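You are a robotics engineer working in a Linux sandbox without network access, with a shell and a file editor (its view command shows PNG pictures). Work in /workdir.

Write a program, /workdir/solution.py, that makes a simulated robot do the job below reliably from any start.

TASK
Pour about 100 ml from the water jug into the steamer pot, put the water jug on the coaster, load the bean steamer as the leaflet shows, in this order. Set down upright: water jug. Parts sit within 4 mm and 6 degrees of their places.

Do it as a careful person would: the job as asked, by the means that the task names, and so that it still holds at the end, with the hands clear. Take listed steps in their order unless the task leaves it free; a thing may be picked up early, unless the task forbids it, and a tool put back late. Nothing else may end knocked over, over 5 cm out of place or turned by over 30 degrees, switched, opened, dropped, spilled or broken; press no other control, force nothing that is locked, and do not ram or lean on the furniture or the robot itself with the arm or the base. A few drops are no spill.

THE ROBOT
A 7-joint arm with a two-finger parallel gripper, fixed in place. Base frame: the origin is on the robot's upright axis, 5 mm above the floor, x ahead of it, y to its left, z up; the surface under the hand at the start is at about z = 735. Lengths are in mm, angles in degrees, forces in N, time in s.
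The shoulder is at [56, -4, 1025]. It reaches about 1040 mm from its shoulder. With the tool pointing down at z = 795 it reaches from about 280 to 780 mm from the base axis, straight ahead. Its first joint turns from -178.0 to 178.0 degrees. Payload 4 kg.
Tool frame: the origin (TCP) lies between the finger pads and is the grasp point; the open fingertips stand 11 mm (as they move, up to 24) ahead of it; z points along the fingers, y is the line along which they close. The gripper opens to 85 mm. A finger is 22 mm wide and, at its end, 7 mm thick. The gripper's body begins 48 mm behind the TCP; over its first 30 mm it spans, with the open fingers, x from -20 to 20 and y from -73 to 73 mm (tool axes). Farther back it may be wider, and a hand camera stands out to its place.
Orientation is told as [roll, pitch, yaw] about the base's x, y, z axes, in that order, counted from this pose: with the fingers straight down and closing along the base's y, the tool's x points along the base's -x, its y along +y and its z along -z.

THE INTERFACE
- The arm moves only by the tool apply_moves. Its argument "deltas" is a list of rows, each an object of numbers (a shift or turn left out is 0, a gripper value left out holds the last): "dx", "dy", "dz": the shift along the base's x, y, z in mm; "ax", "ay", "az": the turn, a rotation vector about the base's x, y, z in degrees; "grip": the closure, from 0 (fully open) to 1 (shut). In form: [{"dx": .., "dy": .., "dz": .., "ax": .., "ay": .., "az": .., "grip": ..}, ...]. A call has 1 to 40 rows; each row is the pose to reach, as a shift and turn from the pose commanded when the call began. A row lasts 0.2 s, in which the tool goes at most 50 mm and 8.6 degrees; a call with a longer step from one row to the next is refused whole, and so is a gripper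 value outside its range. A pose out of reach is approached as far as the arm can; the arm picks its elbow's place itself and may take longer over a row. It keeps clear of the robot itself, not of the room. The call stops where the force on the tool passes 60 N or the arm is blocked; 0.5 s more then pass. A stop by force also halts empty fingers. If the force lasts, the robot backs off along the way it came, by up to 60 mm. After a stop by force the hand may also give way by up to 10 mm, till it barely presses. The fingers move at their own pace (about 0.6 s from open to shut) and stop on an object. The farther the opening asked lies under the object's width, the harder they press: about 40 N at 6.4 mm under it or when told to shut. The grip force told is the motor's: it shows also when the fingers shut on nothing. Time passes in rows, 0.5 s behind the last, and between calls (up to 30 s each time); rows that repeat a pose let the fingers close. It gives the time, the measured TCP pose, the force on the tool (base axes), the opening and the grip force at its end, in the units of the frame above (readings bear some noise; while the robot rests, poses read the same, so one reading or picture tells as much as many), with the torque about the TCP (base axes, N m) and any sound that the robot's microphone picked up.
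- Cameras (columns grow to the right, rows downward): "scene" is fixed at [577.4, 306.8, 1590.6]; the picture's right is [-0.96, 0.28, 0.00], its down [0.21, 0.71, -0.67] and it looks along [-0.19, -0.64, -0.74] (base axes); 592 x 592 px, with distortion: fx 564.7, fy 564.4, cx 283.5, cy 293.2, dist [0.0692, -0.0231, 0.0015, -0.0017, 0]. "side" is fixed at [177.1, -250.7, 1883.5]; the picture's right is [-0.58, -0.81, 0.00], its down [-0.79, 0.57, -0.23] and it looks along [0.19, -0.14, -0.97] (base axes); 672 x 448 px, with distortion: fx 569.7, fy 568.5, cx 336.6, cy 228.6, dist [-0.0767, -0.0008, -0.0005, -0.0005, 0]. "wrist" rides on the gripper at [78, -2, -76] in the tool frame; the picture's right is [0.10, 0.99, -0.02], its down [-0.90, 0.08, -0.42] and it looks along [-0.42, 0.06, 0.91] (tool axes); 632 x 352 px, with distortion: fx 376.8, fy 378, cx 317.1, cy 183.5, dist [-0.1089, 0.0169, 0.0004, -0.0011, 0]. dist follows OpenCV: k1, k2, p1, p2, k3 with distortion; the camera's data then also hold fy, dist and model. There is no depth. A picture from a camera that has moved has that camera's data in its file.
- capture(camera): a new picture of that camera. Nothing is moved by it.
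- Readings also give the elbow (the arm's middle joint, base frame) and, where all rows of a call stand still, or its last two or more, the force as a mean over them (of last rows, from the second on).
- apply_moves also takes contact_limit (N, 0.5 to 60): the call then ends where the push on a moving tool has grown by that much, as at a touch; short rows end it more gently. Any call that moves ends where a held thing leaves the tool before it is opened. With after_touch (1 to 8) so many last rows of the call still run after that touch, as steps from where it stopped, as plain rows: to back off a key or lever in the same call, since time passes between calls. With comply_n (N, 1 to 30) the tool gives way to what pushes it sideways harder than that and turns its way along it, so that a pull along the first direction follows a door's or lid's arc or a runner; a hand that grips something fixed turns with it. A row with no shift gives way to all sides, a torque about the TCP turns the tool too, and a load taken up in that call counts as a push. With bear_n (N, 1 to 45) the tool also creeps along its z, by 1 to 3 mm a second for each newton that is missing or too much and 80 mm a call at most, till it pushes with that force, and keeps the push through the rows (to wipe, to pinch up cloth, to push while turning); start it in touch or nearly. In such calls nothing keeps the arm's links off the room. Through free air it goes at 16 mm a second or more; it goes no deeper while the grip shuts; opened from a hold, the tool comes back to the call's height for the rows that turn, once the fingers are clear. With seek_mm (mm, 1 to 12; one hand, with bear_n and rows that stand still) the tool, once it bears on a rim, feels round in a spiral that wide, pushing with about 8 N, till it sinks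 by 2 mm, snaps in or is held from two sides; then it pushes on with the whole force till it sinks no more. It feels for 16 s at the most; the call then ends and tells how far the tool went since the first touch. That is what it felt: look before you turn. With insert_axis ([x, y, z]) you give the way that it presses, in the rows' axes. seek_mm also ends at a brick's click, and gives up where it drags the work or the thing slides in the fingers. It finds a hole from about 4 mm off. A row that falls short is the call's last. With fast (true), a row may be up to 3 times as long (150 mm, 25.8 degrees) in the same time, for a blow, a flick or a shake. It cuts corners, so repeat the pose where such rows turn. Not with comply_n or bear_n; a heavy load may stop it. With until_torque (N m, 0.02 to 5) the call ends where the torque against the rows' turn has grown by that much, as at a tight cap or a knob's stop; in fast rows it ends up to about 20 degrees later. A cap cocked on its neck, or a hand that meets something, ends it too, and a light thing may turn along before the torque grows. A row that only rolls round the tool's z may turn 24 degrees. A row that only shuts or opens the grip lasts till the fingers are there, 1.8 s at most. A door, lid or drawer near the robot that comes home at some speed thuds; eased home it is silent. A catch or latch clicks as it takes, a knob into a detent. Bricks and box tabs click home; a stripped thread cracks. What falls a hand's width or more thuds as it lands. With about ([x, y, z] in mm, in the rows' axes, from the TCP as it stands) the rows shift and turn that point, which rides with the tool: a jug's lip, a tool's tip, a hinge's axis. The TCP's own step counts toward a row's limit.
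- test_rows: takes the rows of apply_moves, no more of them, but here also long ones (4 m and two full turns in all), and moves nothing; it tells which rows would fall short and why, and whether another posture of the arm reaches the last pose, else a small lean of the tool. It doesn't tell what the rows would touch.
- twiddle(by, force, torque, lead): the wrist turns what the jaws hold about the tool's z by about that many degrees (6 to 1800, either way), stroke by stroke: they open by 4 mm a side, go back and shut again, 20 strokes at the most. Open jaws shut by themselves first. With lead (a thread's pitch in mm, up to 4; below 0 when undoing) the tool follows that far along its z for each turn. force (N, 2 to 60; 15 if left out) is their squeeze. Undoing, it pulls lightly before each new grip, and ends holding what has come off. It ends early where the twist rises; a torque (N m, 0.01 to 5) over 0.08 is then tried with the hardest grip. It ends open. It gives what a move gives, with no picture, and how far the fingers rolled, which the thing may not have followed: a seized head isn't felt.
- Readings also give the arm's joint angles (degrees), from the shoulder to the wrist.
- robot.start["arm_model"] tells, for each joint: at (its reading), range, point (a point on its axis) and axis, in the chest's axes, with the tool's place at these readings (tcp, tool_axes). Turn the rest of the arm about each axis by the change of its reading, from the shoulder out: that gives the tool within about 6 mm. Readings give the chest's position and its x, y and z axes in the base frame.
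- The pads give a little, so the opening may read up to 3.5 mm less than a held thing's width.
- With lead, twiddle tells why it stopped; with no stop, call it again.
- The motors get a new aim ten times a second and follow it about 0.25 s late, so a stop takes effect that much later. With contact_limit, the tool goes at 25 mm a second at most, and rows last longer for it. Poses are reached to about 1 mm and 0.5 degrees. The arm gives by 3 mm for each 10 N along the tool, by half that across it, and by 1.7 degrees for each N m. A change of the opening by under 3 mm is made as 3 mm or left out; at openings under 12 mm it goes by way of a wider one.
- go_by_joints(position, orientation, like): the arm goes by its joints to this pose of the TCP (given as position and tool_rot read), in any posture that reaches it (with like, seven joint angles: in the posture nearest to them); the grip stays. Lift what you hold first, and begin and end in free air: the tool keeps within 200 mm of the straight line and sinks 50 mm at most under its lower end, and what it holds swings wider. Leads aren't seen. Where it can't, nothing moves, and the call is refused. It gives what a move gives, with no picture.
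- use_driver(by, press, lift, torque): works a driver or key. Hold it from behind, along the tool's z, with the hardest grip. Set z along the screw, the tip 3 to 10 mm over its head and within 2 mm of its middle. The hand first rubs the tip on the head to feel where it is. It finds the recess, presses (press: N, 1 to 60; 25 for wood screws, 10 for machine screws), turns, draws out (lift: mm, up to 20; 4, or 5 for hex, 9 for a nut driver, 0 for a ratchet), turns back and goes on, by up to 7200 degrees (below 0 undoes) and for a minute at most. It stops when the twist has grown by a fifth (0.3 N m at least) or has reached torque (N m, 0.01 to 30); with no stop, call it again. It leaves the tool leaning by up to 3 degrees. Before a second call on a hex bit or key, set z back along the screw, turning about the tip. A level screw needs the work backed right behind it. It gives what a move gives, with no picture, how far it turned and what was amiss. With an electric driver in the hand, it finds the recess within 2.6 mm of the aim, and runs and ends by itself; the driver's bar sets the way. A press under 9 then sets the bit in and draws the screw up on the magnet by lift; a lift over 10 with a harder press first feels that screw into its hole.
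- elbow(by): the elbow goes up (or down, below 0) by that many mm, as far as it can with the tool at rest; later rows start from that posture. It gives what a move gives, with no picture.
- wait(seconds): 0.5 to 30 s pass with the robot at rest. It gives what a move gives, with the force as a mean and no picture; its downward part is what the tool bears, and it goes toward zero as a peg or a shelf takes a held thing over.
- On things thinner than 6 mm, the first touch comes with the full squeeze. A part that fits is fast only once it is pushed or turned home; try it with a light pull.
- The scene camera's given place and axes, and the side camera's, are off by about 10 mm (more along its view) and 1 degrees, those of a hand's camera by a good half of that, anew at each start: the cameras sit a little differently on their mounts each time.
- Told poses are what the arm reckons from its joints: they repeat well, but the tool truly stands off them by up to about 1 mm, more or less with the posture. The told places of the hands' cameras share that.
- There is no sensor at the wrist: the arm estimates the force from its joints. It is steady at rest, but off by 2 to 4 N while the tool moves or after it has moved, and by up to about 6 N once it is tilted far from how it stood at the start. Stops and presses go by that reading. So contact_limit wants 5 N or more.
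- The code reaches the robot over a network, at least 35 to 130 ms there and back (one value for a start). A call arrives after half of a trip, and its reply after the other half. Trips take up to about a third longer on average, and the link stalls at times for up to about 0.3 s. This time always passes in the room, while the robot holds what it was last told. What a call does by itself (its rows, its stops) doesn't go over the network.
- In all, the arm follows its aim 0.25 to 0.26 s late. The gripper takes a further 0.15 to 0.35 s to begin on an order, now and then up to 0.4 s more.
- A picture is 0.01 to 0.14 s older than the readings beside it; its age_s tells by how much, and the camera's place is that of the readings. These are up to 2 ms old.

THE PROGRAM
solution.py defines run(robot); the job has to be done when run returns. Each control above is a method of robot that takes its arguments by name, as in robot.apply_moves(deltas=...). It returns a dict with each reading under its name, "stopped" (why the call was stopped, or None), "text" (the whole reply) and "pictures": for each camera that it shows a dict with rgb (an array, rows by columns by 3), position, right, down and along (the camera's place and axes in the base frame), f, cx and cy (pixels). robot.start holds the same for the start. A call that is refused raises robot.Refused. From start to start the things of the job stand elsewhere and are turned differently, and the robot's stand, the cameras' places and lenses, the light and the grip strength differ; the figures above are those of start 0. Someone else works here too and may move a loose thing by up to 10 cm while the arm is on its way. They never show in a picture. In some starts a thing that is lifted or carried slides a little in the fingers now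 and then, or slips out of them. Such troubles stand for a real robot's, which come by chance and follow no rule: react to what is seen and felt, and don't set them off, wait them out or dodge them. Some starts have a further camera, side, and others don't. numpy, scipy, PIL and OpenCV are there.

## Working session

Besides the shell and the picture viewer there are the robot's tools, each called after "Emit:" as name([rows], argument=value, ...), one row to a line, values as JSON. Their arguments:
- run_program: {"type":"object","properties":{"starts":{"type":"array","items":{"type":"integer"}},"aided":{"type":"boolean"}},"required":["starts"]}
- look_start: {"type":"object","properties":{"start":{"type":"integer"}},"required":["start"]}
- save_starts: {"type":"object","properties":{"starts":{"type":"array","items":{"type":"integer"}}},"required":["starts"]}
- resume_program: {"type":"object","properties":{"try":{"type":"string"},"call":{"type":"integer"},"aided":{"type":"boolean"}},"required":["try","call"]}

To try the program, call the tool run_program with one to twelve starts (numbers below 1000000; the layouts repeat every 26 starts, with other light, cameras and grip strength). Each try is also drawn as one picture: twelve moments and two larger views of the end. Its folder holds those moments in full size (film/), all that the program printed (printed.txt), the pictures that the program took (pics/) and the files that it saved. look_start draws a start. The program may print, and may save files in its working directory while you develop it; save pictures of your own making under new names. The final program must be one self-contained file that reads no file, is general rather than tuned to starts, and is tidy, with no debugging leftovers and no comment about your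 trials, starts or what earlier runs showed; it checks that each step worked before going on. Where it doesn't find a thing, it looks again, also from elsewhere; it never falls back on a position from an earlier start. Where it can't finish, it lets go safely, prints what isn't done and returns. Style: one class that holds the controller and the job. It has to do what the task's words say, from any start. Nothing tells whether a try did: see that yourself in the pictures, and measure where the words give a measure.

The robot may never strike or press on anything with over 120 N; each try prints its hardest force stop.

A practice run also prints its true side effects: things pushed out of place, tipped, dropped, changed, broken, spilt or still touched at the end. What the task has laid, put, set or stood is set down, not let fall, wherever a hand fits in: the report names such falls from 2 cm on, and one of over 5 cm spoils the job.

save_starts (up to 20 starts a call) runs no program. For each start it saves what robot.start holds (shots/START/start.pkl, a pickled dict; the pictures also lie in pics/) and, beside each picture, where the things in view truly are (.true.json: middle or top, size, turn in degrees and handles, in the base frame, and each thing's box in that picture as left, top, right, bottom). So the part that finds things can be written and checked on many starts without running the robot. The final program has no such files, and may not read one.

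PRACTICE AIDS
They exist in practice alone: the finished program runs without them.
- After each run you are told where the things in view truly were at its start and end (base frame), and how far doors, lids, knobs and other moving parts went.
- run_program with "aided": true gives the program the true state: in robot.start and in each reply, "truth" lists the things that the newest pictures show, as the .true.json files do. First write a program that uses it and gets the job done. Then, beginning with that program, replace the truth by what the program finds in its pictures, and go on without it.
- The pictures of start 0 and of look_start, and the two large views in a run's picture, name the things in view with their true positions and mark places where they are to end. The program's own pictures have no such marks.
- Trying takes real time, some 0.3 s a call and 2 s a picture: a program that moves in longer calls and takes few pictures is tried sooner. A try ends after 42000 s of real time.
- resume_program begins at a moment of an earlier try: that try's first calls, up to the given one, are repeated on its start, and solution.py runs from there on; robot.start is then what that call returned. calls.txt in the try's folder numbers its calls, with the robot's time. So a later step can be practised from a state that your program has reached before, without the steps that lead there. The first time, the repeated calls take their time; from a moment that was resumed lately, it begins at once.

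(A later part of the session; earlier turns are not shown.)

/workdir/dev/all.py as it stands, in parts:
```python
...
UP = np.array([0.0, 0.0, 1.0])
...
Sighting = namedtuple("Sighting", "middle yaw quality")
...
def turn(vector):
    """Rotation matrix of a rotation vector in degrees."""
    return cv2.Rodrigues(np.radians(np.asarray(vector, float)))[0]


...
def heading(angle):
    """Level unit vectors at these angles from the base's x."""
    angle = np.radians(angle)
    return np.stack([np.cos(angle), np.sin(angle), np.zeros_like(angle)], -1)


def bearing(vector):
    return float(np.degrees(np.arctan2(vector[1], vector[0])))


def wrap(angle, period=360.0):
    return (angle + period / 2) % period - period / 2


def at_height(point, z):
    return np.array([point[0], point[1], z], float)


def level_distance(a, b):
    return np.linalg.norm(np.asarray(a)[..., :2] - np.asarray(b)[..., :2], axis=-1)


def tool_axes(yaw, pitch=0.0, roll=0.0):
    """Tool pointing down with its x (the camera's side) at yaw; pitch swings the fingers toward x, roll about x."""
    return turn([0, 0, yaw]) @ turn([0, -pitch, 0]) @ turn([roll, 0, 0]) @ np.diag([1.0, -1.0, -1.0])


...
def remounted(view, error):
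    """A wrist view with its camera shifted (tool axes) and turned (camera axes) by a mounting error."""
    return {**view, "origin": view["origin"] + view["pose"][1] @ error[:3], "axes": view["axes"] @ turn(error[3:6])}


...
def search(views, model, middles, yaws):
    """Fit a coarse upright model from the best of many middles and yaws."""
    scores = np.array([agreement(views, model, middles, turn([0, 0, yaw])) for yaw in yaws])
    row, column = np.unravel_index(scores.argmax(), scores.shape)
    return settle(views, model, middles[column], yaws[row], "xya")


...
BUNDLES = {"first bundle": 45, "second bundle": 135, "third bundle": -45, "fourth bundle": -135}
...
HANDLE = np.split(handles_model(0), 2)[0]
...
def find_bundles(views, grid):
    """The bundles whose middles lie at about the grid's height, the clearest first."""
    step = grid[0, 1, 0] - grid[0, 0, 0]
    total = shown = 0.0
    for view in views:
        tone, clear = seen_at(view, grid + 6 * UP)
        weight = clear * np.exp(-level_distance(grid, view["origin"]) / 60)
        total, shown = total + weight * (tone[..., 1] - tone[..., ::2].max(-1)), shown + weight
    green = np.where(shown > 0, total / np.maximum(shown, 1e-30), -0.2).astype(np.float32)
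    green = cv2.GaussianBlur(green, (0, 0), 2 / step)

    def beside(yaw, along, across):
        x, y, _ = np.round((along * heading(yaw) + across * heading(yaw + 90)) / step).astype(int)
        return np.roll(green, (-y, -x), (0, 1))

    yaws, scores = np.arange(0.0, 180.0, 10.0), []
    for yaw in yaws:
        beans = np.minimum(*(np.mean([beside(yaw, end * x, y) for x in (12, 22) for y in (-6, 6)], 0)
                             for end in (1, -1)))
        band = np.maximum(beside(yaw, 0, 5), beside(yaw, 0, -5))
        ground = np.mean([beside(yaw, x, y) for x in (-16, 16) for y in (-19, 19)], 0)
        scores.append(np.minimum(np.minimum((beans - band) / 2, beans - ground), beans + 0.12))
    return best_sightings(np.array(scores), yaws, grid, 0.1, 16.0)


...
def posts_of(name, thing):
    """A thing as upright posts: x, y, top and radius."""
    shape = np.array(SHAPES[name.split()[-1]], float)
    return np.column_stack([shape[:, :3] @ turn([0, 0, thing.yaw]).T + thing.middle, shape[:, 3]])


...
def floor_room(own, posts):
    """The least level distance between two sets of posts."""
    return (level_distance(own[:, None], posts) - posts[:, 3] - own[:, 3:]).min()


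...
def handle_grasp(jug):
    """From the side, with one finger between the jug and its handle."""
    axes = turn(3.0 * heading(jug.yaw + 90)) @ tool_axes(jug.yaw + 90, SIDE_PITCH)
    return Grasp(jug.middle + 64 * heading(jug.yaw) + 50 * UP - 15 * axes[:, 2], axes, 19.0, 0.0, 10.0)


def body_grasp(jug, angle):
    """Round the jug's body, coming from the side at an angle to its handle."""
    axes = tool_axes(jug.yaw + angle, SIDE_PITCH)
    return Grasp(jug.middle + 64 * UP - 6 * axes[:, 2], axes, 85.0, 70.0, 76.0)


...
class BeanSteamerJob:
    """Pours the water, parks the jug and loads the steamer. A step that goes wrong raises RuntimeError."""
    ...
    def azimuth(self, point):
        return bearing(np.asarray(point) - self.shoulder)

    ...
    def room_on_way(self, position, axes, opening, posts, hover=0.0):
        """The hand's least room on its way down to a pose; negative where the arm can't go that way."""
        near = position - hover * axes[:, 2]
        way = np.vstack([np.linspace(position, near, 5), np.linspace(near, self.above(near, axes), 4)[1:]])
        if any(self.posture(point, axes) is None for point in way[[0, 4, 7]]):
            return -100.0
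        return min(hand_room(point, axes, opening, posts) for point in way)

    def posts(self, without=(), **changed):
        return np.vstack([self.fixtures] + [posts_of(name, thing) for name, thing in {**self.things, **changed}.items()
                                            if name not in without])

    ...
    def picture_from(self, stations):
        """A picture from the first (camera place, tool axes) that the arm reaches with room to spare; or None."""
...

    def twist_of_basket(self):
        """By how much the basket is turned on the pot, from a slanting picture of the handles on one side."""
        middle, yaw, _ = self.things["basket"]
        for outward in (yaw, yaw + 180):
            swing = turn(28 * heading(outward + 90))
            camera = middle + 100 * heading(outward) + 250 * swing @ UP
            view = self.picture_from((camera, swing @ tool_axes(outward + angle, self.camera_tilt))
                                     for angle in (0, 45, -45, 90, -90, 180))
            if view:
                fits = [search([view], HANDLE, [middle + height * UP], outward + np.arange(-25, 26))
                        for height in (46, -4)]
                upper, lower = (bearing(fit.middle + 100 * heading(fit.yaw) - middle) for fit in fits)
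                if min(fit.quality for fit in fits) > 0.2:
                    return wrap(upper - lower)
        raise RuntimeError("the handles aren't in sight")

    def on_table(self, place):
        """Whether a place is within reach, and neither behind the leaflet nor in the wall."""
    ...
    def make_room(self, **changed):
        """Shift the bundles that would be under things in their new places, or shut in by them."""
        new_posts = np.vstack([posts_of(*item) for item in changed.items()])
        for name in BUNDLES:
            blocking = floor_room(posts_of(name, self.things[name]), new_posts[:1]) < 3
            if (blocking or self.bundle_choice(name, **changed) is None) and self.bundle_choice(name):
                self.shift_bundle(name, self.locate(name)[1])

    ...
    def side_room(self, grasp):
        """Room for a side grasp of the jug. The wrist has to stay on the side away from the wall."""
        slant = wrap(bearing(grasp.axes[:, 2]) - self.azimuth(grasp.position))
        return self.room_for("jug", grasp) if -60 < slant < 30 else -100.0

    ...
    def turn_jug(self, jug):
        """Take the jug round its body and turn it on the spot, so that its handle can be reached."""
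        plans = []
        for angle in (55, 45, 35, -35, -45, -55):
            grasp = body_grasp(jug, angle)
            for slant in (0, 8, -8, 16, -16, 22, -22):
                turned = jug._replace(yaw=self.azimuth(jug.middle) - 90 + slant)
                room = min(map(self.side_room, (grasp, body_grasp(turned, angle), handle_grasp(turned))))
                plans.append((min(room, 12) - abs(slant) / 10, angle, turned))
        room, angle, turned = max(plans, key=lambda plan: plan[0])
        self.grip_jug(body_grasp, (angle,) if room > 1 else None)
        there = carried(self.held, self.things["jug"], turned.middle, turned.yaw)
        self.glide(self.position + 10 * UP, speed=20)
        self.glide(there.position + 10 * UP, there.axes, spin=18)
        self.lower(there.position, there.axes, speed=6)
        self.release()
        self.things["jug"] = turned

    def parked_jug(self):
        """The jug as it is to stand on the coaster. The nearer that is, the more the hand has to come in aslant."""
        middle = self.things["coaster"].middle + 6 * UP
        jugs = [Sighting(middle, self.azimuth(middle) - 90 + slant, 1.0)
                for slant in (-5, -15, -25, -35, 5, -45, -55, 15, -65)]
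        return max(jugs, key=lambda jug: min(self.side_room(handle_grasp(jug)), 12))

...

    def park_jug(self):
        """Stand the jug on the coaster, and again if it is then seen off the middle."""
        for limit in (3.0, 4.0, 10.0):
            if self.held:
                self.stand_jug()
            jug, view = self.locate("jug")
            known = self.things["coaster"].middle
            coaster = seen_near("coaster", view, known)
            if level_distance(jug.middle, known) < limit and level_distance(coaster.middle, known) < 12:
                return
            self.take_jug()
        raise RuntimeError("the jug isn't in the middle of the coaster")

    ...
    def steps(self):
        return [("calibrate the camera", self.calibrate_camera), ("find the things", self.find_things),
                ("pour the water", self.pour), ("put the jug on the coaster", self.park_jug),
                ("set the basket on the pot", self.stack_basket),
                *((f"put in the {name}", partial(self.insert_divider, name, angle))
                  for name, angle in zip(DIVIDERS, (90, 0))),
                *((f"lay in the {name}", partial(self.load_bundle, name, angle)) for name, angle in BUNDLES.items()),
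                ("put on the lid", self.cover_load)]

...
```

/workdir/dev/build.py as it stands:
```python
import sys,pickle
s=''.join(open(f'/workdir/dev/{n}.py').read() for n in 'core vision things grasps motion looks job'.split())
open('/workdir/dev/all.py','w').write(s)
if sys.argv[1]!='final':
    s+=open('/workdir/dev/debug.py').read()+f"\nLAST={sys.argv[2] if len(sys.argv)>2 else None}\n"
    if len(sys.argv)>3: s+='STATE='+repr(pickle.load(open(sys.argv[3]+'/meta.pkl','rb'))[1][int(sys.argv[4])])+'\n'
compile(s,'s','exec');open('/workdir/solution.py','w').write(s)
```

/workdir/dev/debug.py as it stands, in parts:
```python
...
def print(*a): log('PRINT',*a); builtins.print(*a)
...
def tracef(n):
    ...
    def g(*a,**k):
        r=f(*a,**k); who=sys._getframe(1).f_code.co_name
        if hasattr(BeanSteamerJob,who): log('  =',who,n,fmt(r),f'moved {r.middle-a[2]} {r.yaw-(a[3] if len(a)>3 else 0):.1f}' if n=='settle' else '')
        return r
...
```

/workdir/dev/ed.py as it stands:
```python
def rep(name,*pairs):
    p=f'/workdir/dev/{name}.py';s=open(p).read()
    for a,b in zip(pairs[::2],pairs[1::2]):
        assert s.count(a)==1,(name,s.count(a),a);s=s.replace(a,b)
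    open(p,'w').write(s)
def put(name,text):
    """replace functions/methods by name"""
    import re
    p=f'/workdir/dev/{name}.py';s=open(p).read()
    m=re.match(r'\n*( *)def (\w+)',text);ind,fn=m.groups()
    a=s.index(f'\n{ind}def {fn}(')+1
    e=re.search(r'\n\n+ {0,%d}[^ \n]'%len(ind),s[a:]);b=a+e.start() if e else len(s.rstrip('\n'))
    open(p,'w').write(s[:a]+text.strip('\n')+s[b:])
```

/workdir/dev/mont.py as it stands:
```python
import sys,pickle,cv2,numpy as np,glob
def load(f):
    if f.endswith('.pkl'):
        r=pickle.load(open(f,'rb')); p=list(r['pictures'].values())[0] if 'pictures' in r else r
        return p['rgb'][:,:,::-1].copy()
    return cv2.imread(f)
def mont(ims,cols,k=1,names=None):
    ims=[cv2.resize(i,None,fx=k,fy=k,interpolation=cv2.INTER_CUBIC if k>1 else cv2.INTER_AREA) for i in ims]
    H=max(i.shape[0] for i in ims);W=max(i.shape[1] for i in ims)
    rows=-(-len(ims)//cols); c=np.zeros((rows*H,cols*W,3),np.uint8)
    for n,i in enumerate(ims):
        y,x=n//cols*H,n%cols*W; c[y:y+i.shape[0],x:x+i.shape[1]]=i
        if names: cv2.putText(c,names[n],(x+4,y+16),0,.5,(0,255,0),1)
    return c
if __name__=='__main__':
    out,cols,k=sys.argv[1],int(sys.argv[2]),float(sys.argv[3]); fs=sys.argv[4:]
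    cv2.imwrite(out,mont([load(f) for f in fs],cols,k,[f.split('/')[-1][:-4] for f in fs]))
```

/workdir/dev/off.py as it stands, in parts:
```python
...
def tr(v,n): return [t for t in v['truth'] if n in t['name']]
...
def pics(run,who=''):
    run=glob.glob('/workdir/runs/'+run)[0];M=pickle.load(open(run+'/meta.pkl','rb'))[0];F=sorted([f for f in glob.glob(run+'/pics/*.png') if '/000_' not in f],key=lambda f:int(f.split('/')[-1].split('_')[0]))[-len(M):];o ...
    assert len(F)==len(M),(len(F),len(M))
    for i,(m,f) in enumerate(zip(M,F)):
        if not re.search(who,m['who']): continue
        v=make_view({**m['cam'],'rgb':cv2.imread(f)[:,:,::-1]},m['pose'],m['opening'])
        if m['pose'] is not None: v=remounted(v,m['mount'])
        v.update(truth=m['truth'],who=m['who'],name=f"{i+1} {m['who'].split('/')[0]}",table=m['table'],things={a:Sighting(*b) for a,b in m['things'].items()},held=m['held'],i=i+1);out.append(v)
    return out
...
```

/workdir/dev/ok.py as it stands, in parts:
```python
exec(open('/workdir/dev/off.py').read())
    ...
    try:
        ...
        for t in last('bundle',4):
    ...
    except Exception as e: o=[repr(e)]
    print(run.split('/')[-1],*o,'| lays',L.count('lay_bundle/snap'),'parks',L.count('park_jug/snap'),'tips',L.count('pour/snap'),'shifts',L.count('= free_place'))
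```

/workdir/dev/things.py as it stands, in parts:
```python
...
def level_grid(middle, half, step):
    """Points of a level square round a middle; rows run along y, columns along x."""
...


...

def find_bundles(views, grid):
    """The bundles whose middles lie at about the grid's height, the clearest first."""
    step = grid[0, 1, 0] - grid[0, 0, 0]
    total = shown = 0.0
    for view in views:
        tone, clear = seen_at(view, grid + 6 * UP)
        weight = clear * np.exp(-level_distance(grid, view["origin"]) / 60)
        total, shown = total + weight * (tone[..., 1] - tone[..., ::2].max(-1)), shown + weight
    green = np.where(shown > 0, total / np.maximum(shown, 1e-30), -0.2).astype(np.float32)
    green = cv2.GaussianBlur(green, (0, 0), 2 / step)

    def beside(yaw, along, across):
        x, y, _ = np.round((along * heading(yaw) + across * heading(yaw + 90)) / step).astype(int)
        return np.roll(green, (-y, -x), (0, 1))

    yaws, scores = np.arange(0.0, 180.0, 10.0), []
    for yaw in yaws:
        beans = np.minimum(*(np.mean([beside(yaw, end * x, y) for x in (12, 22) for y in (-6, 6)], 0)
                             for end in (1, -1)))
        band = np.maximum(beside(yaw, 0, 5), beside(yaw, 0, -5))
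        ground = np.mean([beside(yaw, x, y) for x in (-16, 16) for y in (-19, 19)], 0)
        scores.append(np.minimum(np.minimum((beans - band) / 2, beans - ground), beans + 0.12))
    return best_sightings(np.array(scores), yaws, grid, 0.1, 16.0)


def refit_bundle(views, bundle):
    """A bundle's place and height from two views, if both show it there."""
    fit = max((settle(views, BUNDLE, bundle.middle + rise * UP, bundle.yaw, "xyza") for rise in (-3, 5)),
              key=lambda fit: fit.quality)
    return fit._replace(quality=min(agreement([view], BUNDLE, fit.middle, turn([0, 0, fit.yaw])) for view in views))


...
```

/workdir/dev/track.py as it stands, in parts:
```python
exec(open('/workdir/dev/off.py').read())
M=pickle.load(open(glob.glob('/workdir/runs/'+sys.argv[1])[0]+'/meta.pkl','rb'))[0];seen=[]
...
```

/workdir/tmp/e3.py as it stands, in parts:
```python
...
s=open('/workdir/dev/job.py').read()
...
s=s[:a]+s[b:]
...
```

View /workdir/tmp/a.png

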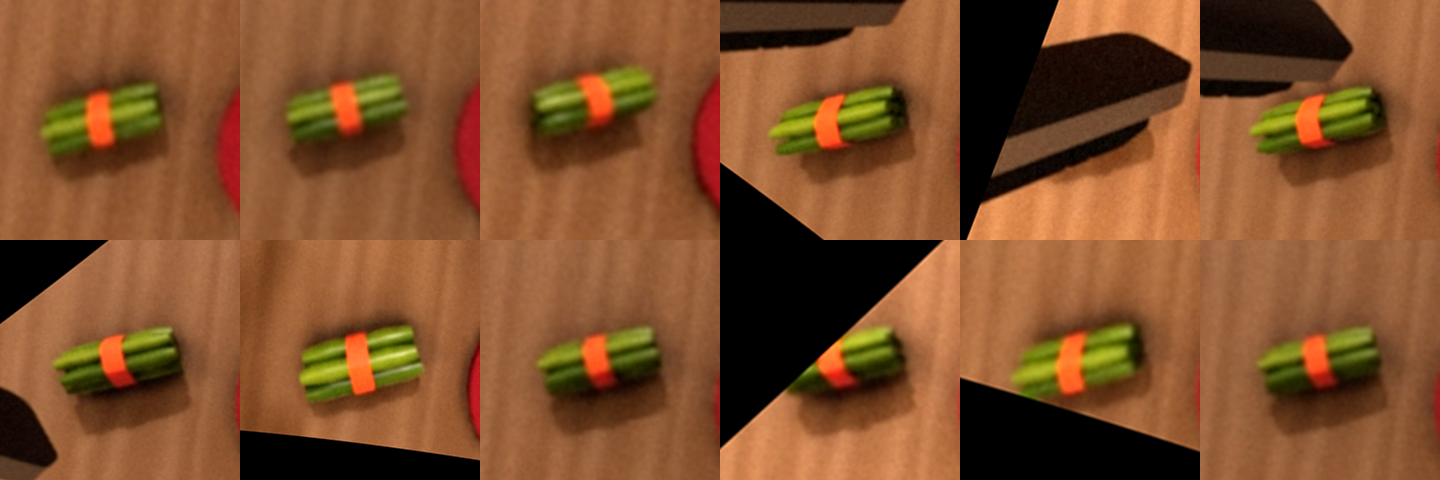

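```bash
cd /workdir && cat > tmp/t.py <<'E'
exec(open('/workdir/dev/off.py').read())
import inspect
src=open('dev/things.py').read();a=src.index('def find_bundles');b=src.index('def refit_bundle');F={}
for k in (0.12,0.25,0.5):
    exec(src[a:b].replace('beans + 0.12',f'beans + {k}'));F[k]=find_bundles
runs=sorted(glob.glob('runs/01[5-9]*')+glob.glob('runs/02[0-48]*'))
for run in runs[int(sys.argv[1])::2]:
    try: V=pics(run[5:],'calibrate_camera/survey|find_things')
    except Exception as e: continue
    W=[v for v in V if 'find' in v['name']]
    if not W: continue
    M=pickle.load(open(run+'/meta.pkl','rb'))[0];m=M[W[0]['i']-1]
    S=[remounted(v,m['mount']) for v in V[:5]]
    T={tuple(t['centre']) for v in S for t in tr(v,'bundle')};c=np.mean([v['origin'] for v in S],0);c=c/np.linalg.norm(c[:2])*600
    o=[]
    for k,f in F.items():
        R=f(S,level_grid(at_height(c,m['table']+14),560,2.0))
        good=[max([s.quality for s in R if level_distance(s.middle,t)<14],default=0) for t in T];bad=[s.quality for s in R if all(level_distance(s.middle,t)>14 for t in T)]
        o.append(f"{min(good):.2f}/{max(bad,default=0):.2f}")
    print(run.split('start')[1],*o,end=' | ')
E
(python3 tmp/t.py 0 > tmp/o0 & python3 tmp/t.py 1 > tmp/o1; wait); cat tmp/o0 tmp/o1; echo
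cat >> dev/off.py <<'E'
def job_at(run,step):
    j=BeanSteamerJob.__new__(BeanSteamerJob);_,d=pickle.loads(pickle.load(open(glob.glob('/workdir/runs/'+run)[0]+'/meta.pkl','rb'))[1][step]);j.__dict__.update(d)
    j.things={a:Sighting(*b) for a,b in d['things'].items()};j.camera_tilt=bearing([j.camera_axes[2,2],-j.camera_axes[0,2]]);return j
E
cat > tmp/t2.py <<'E'
exec(open('/workdir/dev/off.py').read())
j=job_at('028*130',2);j.things=pics('028*130')[-1]['things'];jug=j.things['jug'];print(jug,j.azimuth(jug.middle))
for slant in (0,8,16,22,28,-8,-16):
    t=jug._replace(yaw=j.azimuth(jug.middle)-90+slant)
    print(slant,'handle',round(j.side_room(handle_grasp(t)),1),[(a,round(float(j.side_room(body_grasp(jug,a))),1),round(float(j.side_room(body_grasp(t,a))),1)) for a in (62,55,45,35,-35)])
E
python3 tmp/t2.py
```

```text
28 0.33/0.13 0.33/0.13 0.33/0.13 | 33 0.33/0.00 0.37/0.11 0.37/0.12 | 37 0.35/0.00 0.36/0.00 0.36/0.10 | 40 0.41/0.00 0.44/0.00 0.44/0.00 | 58 0.33/0.00 0.45/0.11 0.45/0.11 | 34 0.33/0.00 0.45/0.10 0.45/0.16 | 55 0.21/0.00 0.34/0.12 0.37/0.12 | 58 0.33/0.00 0.44/0.11 0.44/0.11 | 79 0.27/0.00 0.31/0.15 0.31/0.17 | 83 0.26/0.00 0.39/0.00 0.43/0.15 | 86 0.35/0.00 0.44/0.13 0.44/0.13 | 88 0.39/0.00 0.39/0.00 0.39/0.00 | 93 0.35/0.12 0.44/0.12 0.44/0.12 | 104 0.33/0.00 0.33/0.12 0.33/0.12 | 107 0.32/0.00 0.39/0.12 0.39/0.13 | 109 0.21/0.00 0.34/0.11 0.40/0.11 | 111 0.45/0.13 0.45/0.18 0.45/0.18 | 115 0.37/0.00 0.44/0.14 0.44/0.20 | 117 0.25/0.00 0.38/0.15 0.43/0.15 | 130 0.29/0.00 0.42/0.13 0.44/0.19 | 132 0.00/0.00 0.00/0.10 0.00/0.10 | 134 0.23/0.00 0.36/0.00 0.41/0.00 | 136 0.38/0.00 0.40/0.00 0.40/0.00 | 138 0.28/0.00 0.37/0.00 0.37/0.00 | 140 0.25/0.00 0.38/0.00 0.40/0.14 | 29 0.33/0.00 0.37/0.00 0.37/0.11 | 34 0.33/0.00 0.45/0.11 0.45/0.16 | 39 0.39/0.00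 0.41/0.00 0.41/0.00 | 53 0.22/0.00 0.35/0.16 0.46/0.16 | 62 0.16/0.00 0.29/0.00 0.38/0.10 | 37 0.35/0.00 0.36/0.00 0.36/0.10 | 56 0.29/0.00 0.36/0.00 0.36/0.00 | 62 0.18/0.00 0.31/0.00 0.39/0.11 | 78 0.36/0.00 0.37/0.10 0.37/0.10 | 80 0.39/0.00 0.42/0.00 0.42/0.00 | 85 0.32/0.00 0.38/0.00 0.38/0.00 | 87 0.26/0.10 0.39/0.11 0.44/0.11 | 90 0.34/0.11 0.35/0.20 0.35/0.20 | 105 0.32/0.00 0.36/0.12 0.36/0.12 | 108 0.25/0.00 0.38/0.00 0.47/0.12 | 110 0.27/0.00 0.40/0.11 0.47/0.15 | 114 0.36/0.00 0.36/0.00 0.36/0.00 | 116 0.38/0.00 0.38/0.11 0.38/0.11 | 118 0.26/0.00 0.32/0.00 0.32/0.10 | 131 0.35/0.00 0.35/0.15 0.35/0.15 | 133 0.24/0.00 0.37/0.00 0.38/0.11 | 135 0.27/0.00 0.31/0.00 0.31/0.11 | 137 0.36/0.00 0.43/0.11 0.43/0.11 | 139 0.12/0.00 0.25/0.12 0.43/0.12 | 141 0.44/0.14 0.49/0.15 0.49/0.15 | 
Sighting(middle=array([ 233.32, -763.05,  734.41]), yaw=np.float64(247.64991500481472), quality=np.float64(0.4904522724013826)) -77.20819278077452
0 handle 28.4 [(62, 29.8, 0.1), (55, 28.6, 0.5), (45, 17.7, 0.8), (35, 8.8, 0.2), (-35, -100.0, -100.0)]
8 handle 37.3 [(62, 29.8, 0.1), (55, 28.6, 0.1), (45, 17.7, 0.3), (35, 8.8, 0.4), (-35, -100.0, -100.0)]
16 handle 50.1 [(62, 29.8, 2.2), (55, 28.6, 0.2), (45, 17.7, 0.4), (35, 8.8, 0.6), (-35, -100.0, -100.0)]
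22 handle 60.9 [(62, 29.8, 5.5), (55, 28.6, 1.6), (45, 17.7, 0.2), (35, 8.8, 0.2), (-35, -100.0, -100.0)]
28 handle -100.0 [(62, 29.8, 8.9), (55, 28.6, 5.0), (45, 17.7, 0.7), (35, 8.8, 0.1), (-35, -100.0, -100.0)]
-8 handle 19.6 [(62, 29.8, 0.3), (55, 28.6, 0.4), (45, 17.7, 0.2), (35, 8.8, -100.0), (-35, -100.0, -100.0)]
-16 handle 2.0 [(62, 29.8, 0.5), (55, 28.6, 0.5), (45, 17.7, -100.0), (35, 8.8, -100.0), (-35, -100.0, -100.0)]
```

```bash
cd /workdir && cat > tmp/t2.py <<'E'
exec(open('/workdir/dev/off.py').read())
for r in (131,132,138,141):
    self=job_at(f'028*{r}',11);middle,yaw,_=self.things['basket'];posts=self.posts()
    for outward in (yaw,yaw+180):
        swing = turn(28 * heading(outward + 90));camera = middle + 100 * heading(outward) + 250 * swing @ UP;o=[]
        for angle in (0, 45, -45, 90, -90, 180):
            axes=swing @ tool_axes(outward + angle, self.camera_tilt);p=camera - axes @ (self.camera_place + self.mount_error[:3])
            o.append(round(self.room_on_way(p,axes,85,posts)))
        print(r,round(outward),camera,o)
E
python3 tmp/t2.py; awk '/===== 11/,/PRINT/' runs/028_start131/log.txt | dev/f | tail -22
```

```text
131 9 [ 843.58   68.18 1011.04] [-100, -100, -100, -100, -100, -100]
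131 189 [ 414.48   -1.59 1011.04] [-100, -100, -100, -100, -100, -100]
132 135 [ 341.79 -304.04 1029.7 ] [-100, -100, -100, -100, -100, -100]
132 315 [ 647.4  -613.23 1029.7 ] [-100, -100, -100, -100, -100, -100]
138 10 [ 887.83  143.28 1012.82] [-100, -100, -100, -100, -100, -100]
138 190 [ 460.     66.07 1012.82] [-100, -100, -100, -100, -100, -100]
141 162 [ 472.41  190.21 1020.66] [85, -100, 85, -100, -100, 90]
141 342 [ 885.4    54.43 1020.66] [-100, -100, -100, -100, -100, -100]
===== 11 put on the lid call 433
#434 travel/glide t 783.7 [548.7, -7.6, 946.1] [-0.3, 21.8, 179.1] F [0.5, -1.4, 1.4] w 85.3 0.1 
#435 travel/sweep t 785.1 [576.8, 27.8, 953.1] [0.3, 21.6, -176.5] F [1.4, -0.6, -0.2] w 85.3 0.0 
#436 PIC76 cover_load/check_load/locate/inspect_basket/look/picture_from/snap
 = inspect_basket fit_divided_basket <[629.2 33.3 790.3] 9.6 q0.60> 
 = inspect_basket basket (<[629.2 33.3 790.3] 9.6 q0.60>, view) err [ 0.2 0.3 -0.7] 0.6 tilt 0
 = strayed_bundles settle <[658.3 73.8 805.6] -35.2 q0.48> moved [0.5 0.1 0. ] 0.1
 = strayed_bundles settle <[589.5 62. 805.6] 54.4 q0.48> moved [0.7 0.1 0. ] -0.2
 = strayed_bundles settle <[669.8 4.8 805.6] 55.1 q0.55> moved [0.2 0.2 0. ] 0.5
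 = strayed_bundles settle <[600.3 -5.9 805.6] -35.3 q0.55> moved [-0.3 1.2 0. ] 0.1
 = strayed_bundles [] 
PRINT Trying to put on the lid: the handles aren't in sight.
```

```bash
cd /workdir && cat > tmp/e.py <<'E'
exec(open('dev/ed.py').read())
put('looks','''    def twist_of_basket(self):
        """By how much the basket is turned on the pot, from a slanting picture of the handles on one side."""
        middle, yaw, _ = self.things["basket"]
        for outward in (yaw, yaw + 180):
            swings = [turn(lean * heading(outward + 90)) for lean in (28, 23, 33)]
            view = self.picture_from((middle + 100 * heading(outward) + distance * swing @ UP,
                                      swing @ tool_axes(self.azimuth(middle) + angle, self.camera_tilt))
                                     for distance in (250, 220, 290) for swing in swings
                                     for angle in sorted(range(-120, 121, 30), key=abs))
            if view:
                fits = [search([view], HANDLE, [middle + height * UP], outward + np.arange(-25, 26))
                        for height in (46, -4)]
                upper, lower = (bearing(fit.middle + 100 * heading(fit.yaw) - middle) for fit in fits)
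                if min(fit.quality for fit in fits) > 0.2:
                    return wrap(upper - lower)
        raise RuntimeError("the handles aren't in sight")
''')
rep('things','np.minimum(np.minimum((beans - band) / 2, beans - ground), beans + 0.12)','np.minimum((beans - band) / 2, beans - ground)')
rep('grasps','jug.middle + 64 * UP - 6 * axes[:, 2], axes, 85.0, 70.0, 76.0','jug.middle + 71 * UP - 6 * axes[:, 2], axes, 85.0, 71.0, 77.5')
rep('job','(55, 45, 35, -35, -45, -55)','(55, 45, 35, -35, -45, -55, 62, -62)','new_posts[:1]) < 3','new_posts) < 3')
E
python3 tmp/e.py
cat > tmp/t2.py <<'E'
exec(open('/workdir/dev/off.py').read())
self=job_at(f'028*131',11);self.things={k:v for k,v in self.things.items() if k in('basket','pot')};self.fixtures=np.zeros((1,4))
for r in range(450,830,40):
  o=[]
  for yaw in range(0,180,15):
    middle=at_height(self.shoulder+r*heading(0),self.table+60);self.things={'basket':Sighting(middle,yaw,1)};posts=self.posts();n=0
    for outward in (yaw,yaw+180):
        if abs(wrap(outward))<80: continue
        swings = [turn(lean * heading(outward + 90)) for lean in (28, 23, 33)]
        for camera,axes in ((middle + 100 * heading(outward) + distance * swing @ UP,swing @ tool_axes(self.azimuth(middle) + angle, self.camera_tilt)) for distance in (250, 220, 290) for swing in swings for angle in sorted(range(-120, 121, 30), key=abs)):
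            n+=self.room_on_way(camera - axes @ self.camera_place,axes,85,posts)>20
    o.append(int(n))
  print(r,o)
# bundles under overhangs at the start
seen=set()
for run in sorted(glob.glob('runs/02[0-48]*')):
    n=int(run.split('start')[1])%26
    if n in seen: continue
    try: j=job_at(run[5:],2)
    except Exception: continue
    seen.add(n);print(n,[(k,round(min(floor_room(posts_of(b,j.things[b]),posts_of(k,j.things[k])) for b in BUNDLES))) for k in ('jug','pot','basket','lid')],end=' ')
E
python3 tmp/t2.py | sed "s/'//g"
```

```text
450 [0, 10, 16, 31, 62, 72, 146, 72, 62, 30, 15, 10]
490 [0, 14, 17, 36, 67, 72, 144, 72, 68, 37, 17, 10]
530 [3, 14, 23, 46, 70, 74, 138, 74, 71, 47, 24, 13]
570 [7, 20, 30, 62, 72, 75, 128, 74, 72, 63, 30, 17]
610 [15, 25, 37, 67, 74, 72, 108, 71, 75, 67, 36, 24]
650 [22, 30, 43, 70, 77, 66, 99, 66, 77, 72, 43, 31]
690 [29, 34, 49, 75, 72, 54, 74, 54, 72, 75, 51, 36]
730 [37, 43, 56, 78, 69, 53, 67, 52, 68, 77, 57, 43]
770 [44, 48, 63, 72, 54, 36, 39, 37, 56, 72, 62, 51]
810 [55, 56, 62, 68, 54, 36, 12, 36, 54, 66, 62, 58]
0 [(jug, 19), (pot, 84), (basket, 294), (lid, 478)] 1 [(jug, 28), (pot, 60), (basket, 232), (lid, 432)] 3 [(jug, 66), (pot, 23), (basket, 159), (lid, 318)] 4 [(jug, 125), (pot, 149), (basket, 302), (lid, 497)] 5 [(jug, 51), (pot, 229), (basket, 424), (lid, 625)] 6 [(jug, 102), (pot, 96), (basket, 289), (lid, 506)] 7 [(jug, 30), (pot, 86), (basket, 283), (lid, 480)] 10 [(jug, 92), (pot, 48), (basket, 249), (lid, 472)] 11 [(jug, 72), (pot, 49), (basket, 228), (lid, 449)] 12 [(jug, 125), (pot, 48), (basket, 237), (lid, 469)] 13 [(jug, 89), (pot, 37), (basket, 179), (lid, 380)] 14 [(jug, 99), (pot, 53), (basket, 247), (lid, 481)] 2 [(jug, 90), (pot, 131), (basket, 154), (lid, 343)] 8 [(jug, 126), (pot, 38), (basket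, 214), (lid, 439)] 
```

```bash
cd /workdir && cat > tmp/e.py <<'E'
exec(open('dev/ed.py').read())
rep('debug',"if hasattr(BeanSteamerJob,who): log","if hasattr(BeanSteamerJob,who) or n in('band_shift','search'): log")
rep('job','''    def park_jug(self):''','''    def park_jug(self, limits=(3.0, 4.0, 10.0)):''','''        for limit in (3.0, 4.0, 10.0):
            if self.held''','''        for limit in limits:
            if self.held''',
'''        return max(jugs, key=lambda jug: min(self.side_room(handle_grasp(jug)), 12))''',
'''        others = self.posts(("jug", "coaster"))
        return max(jugs, key=lambda jug: min(self.side_room(handle_grasp(jug)), 12)
                   - 3 * (floor_room(posts_of("jug", jug)[1:], others) < 3))''',
'''                ("put on the lid", self.cover_load)]''','''                ("put on the lid", self.cover_load),
                ("see that the jug is still on the coaster", partial(self.park_jug, (14.0, 14.0)))]''')
E
python3 tmp/e.py; sed -i "s#park_jug/snap#stand_jug/snap#; s#'shifts',L.count('= free_place'))#'shifts',L.count('= free_place'),'lids',L.count('close_lid/snap'),'turns',L.count('turn_basket/grip_basket/take/snap'))#" dev/ok.py; python3 dev/build.py dev
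```

```text
(no output)
```

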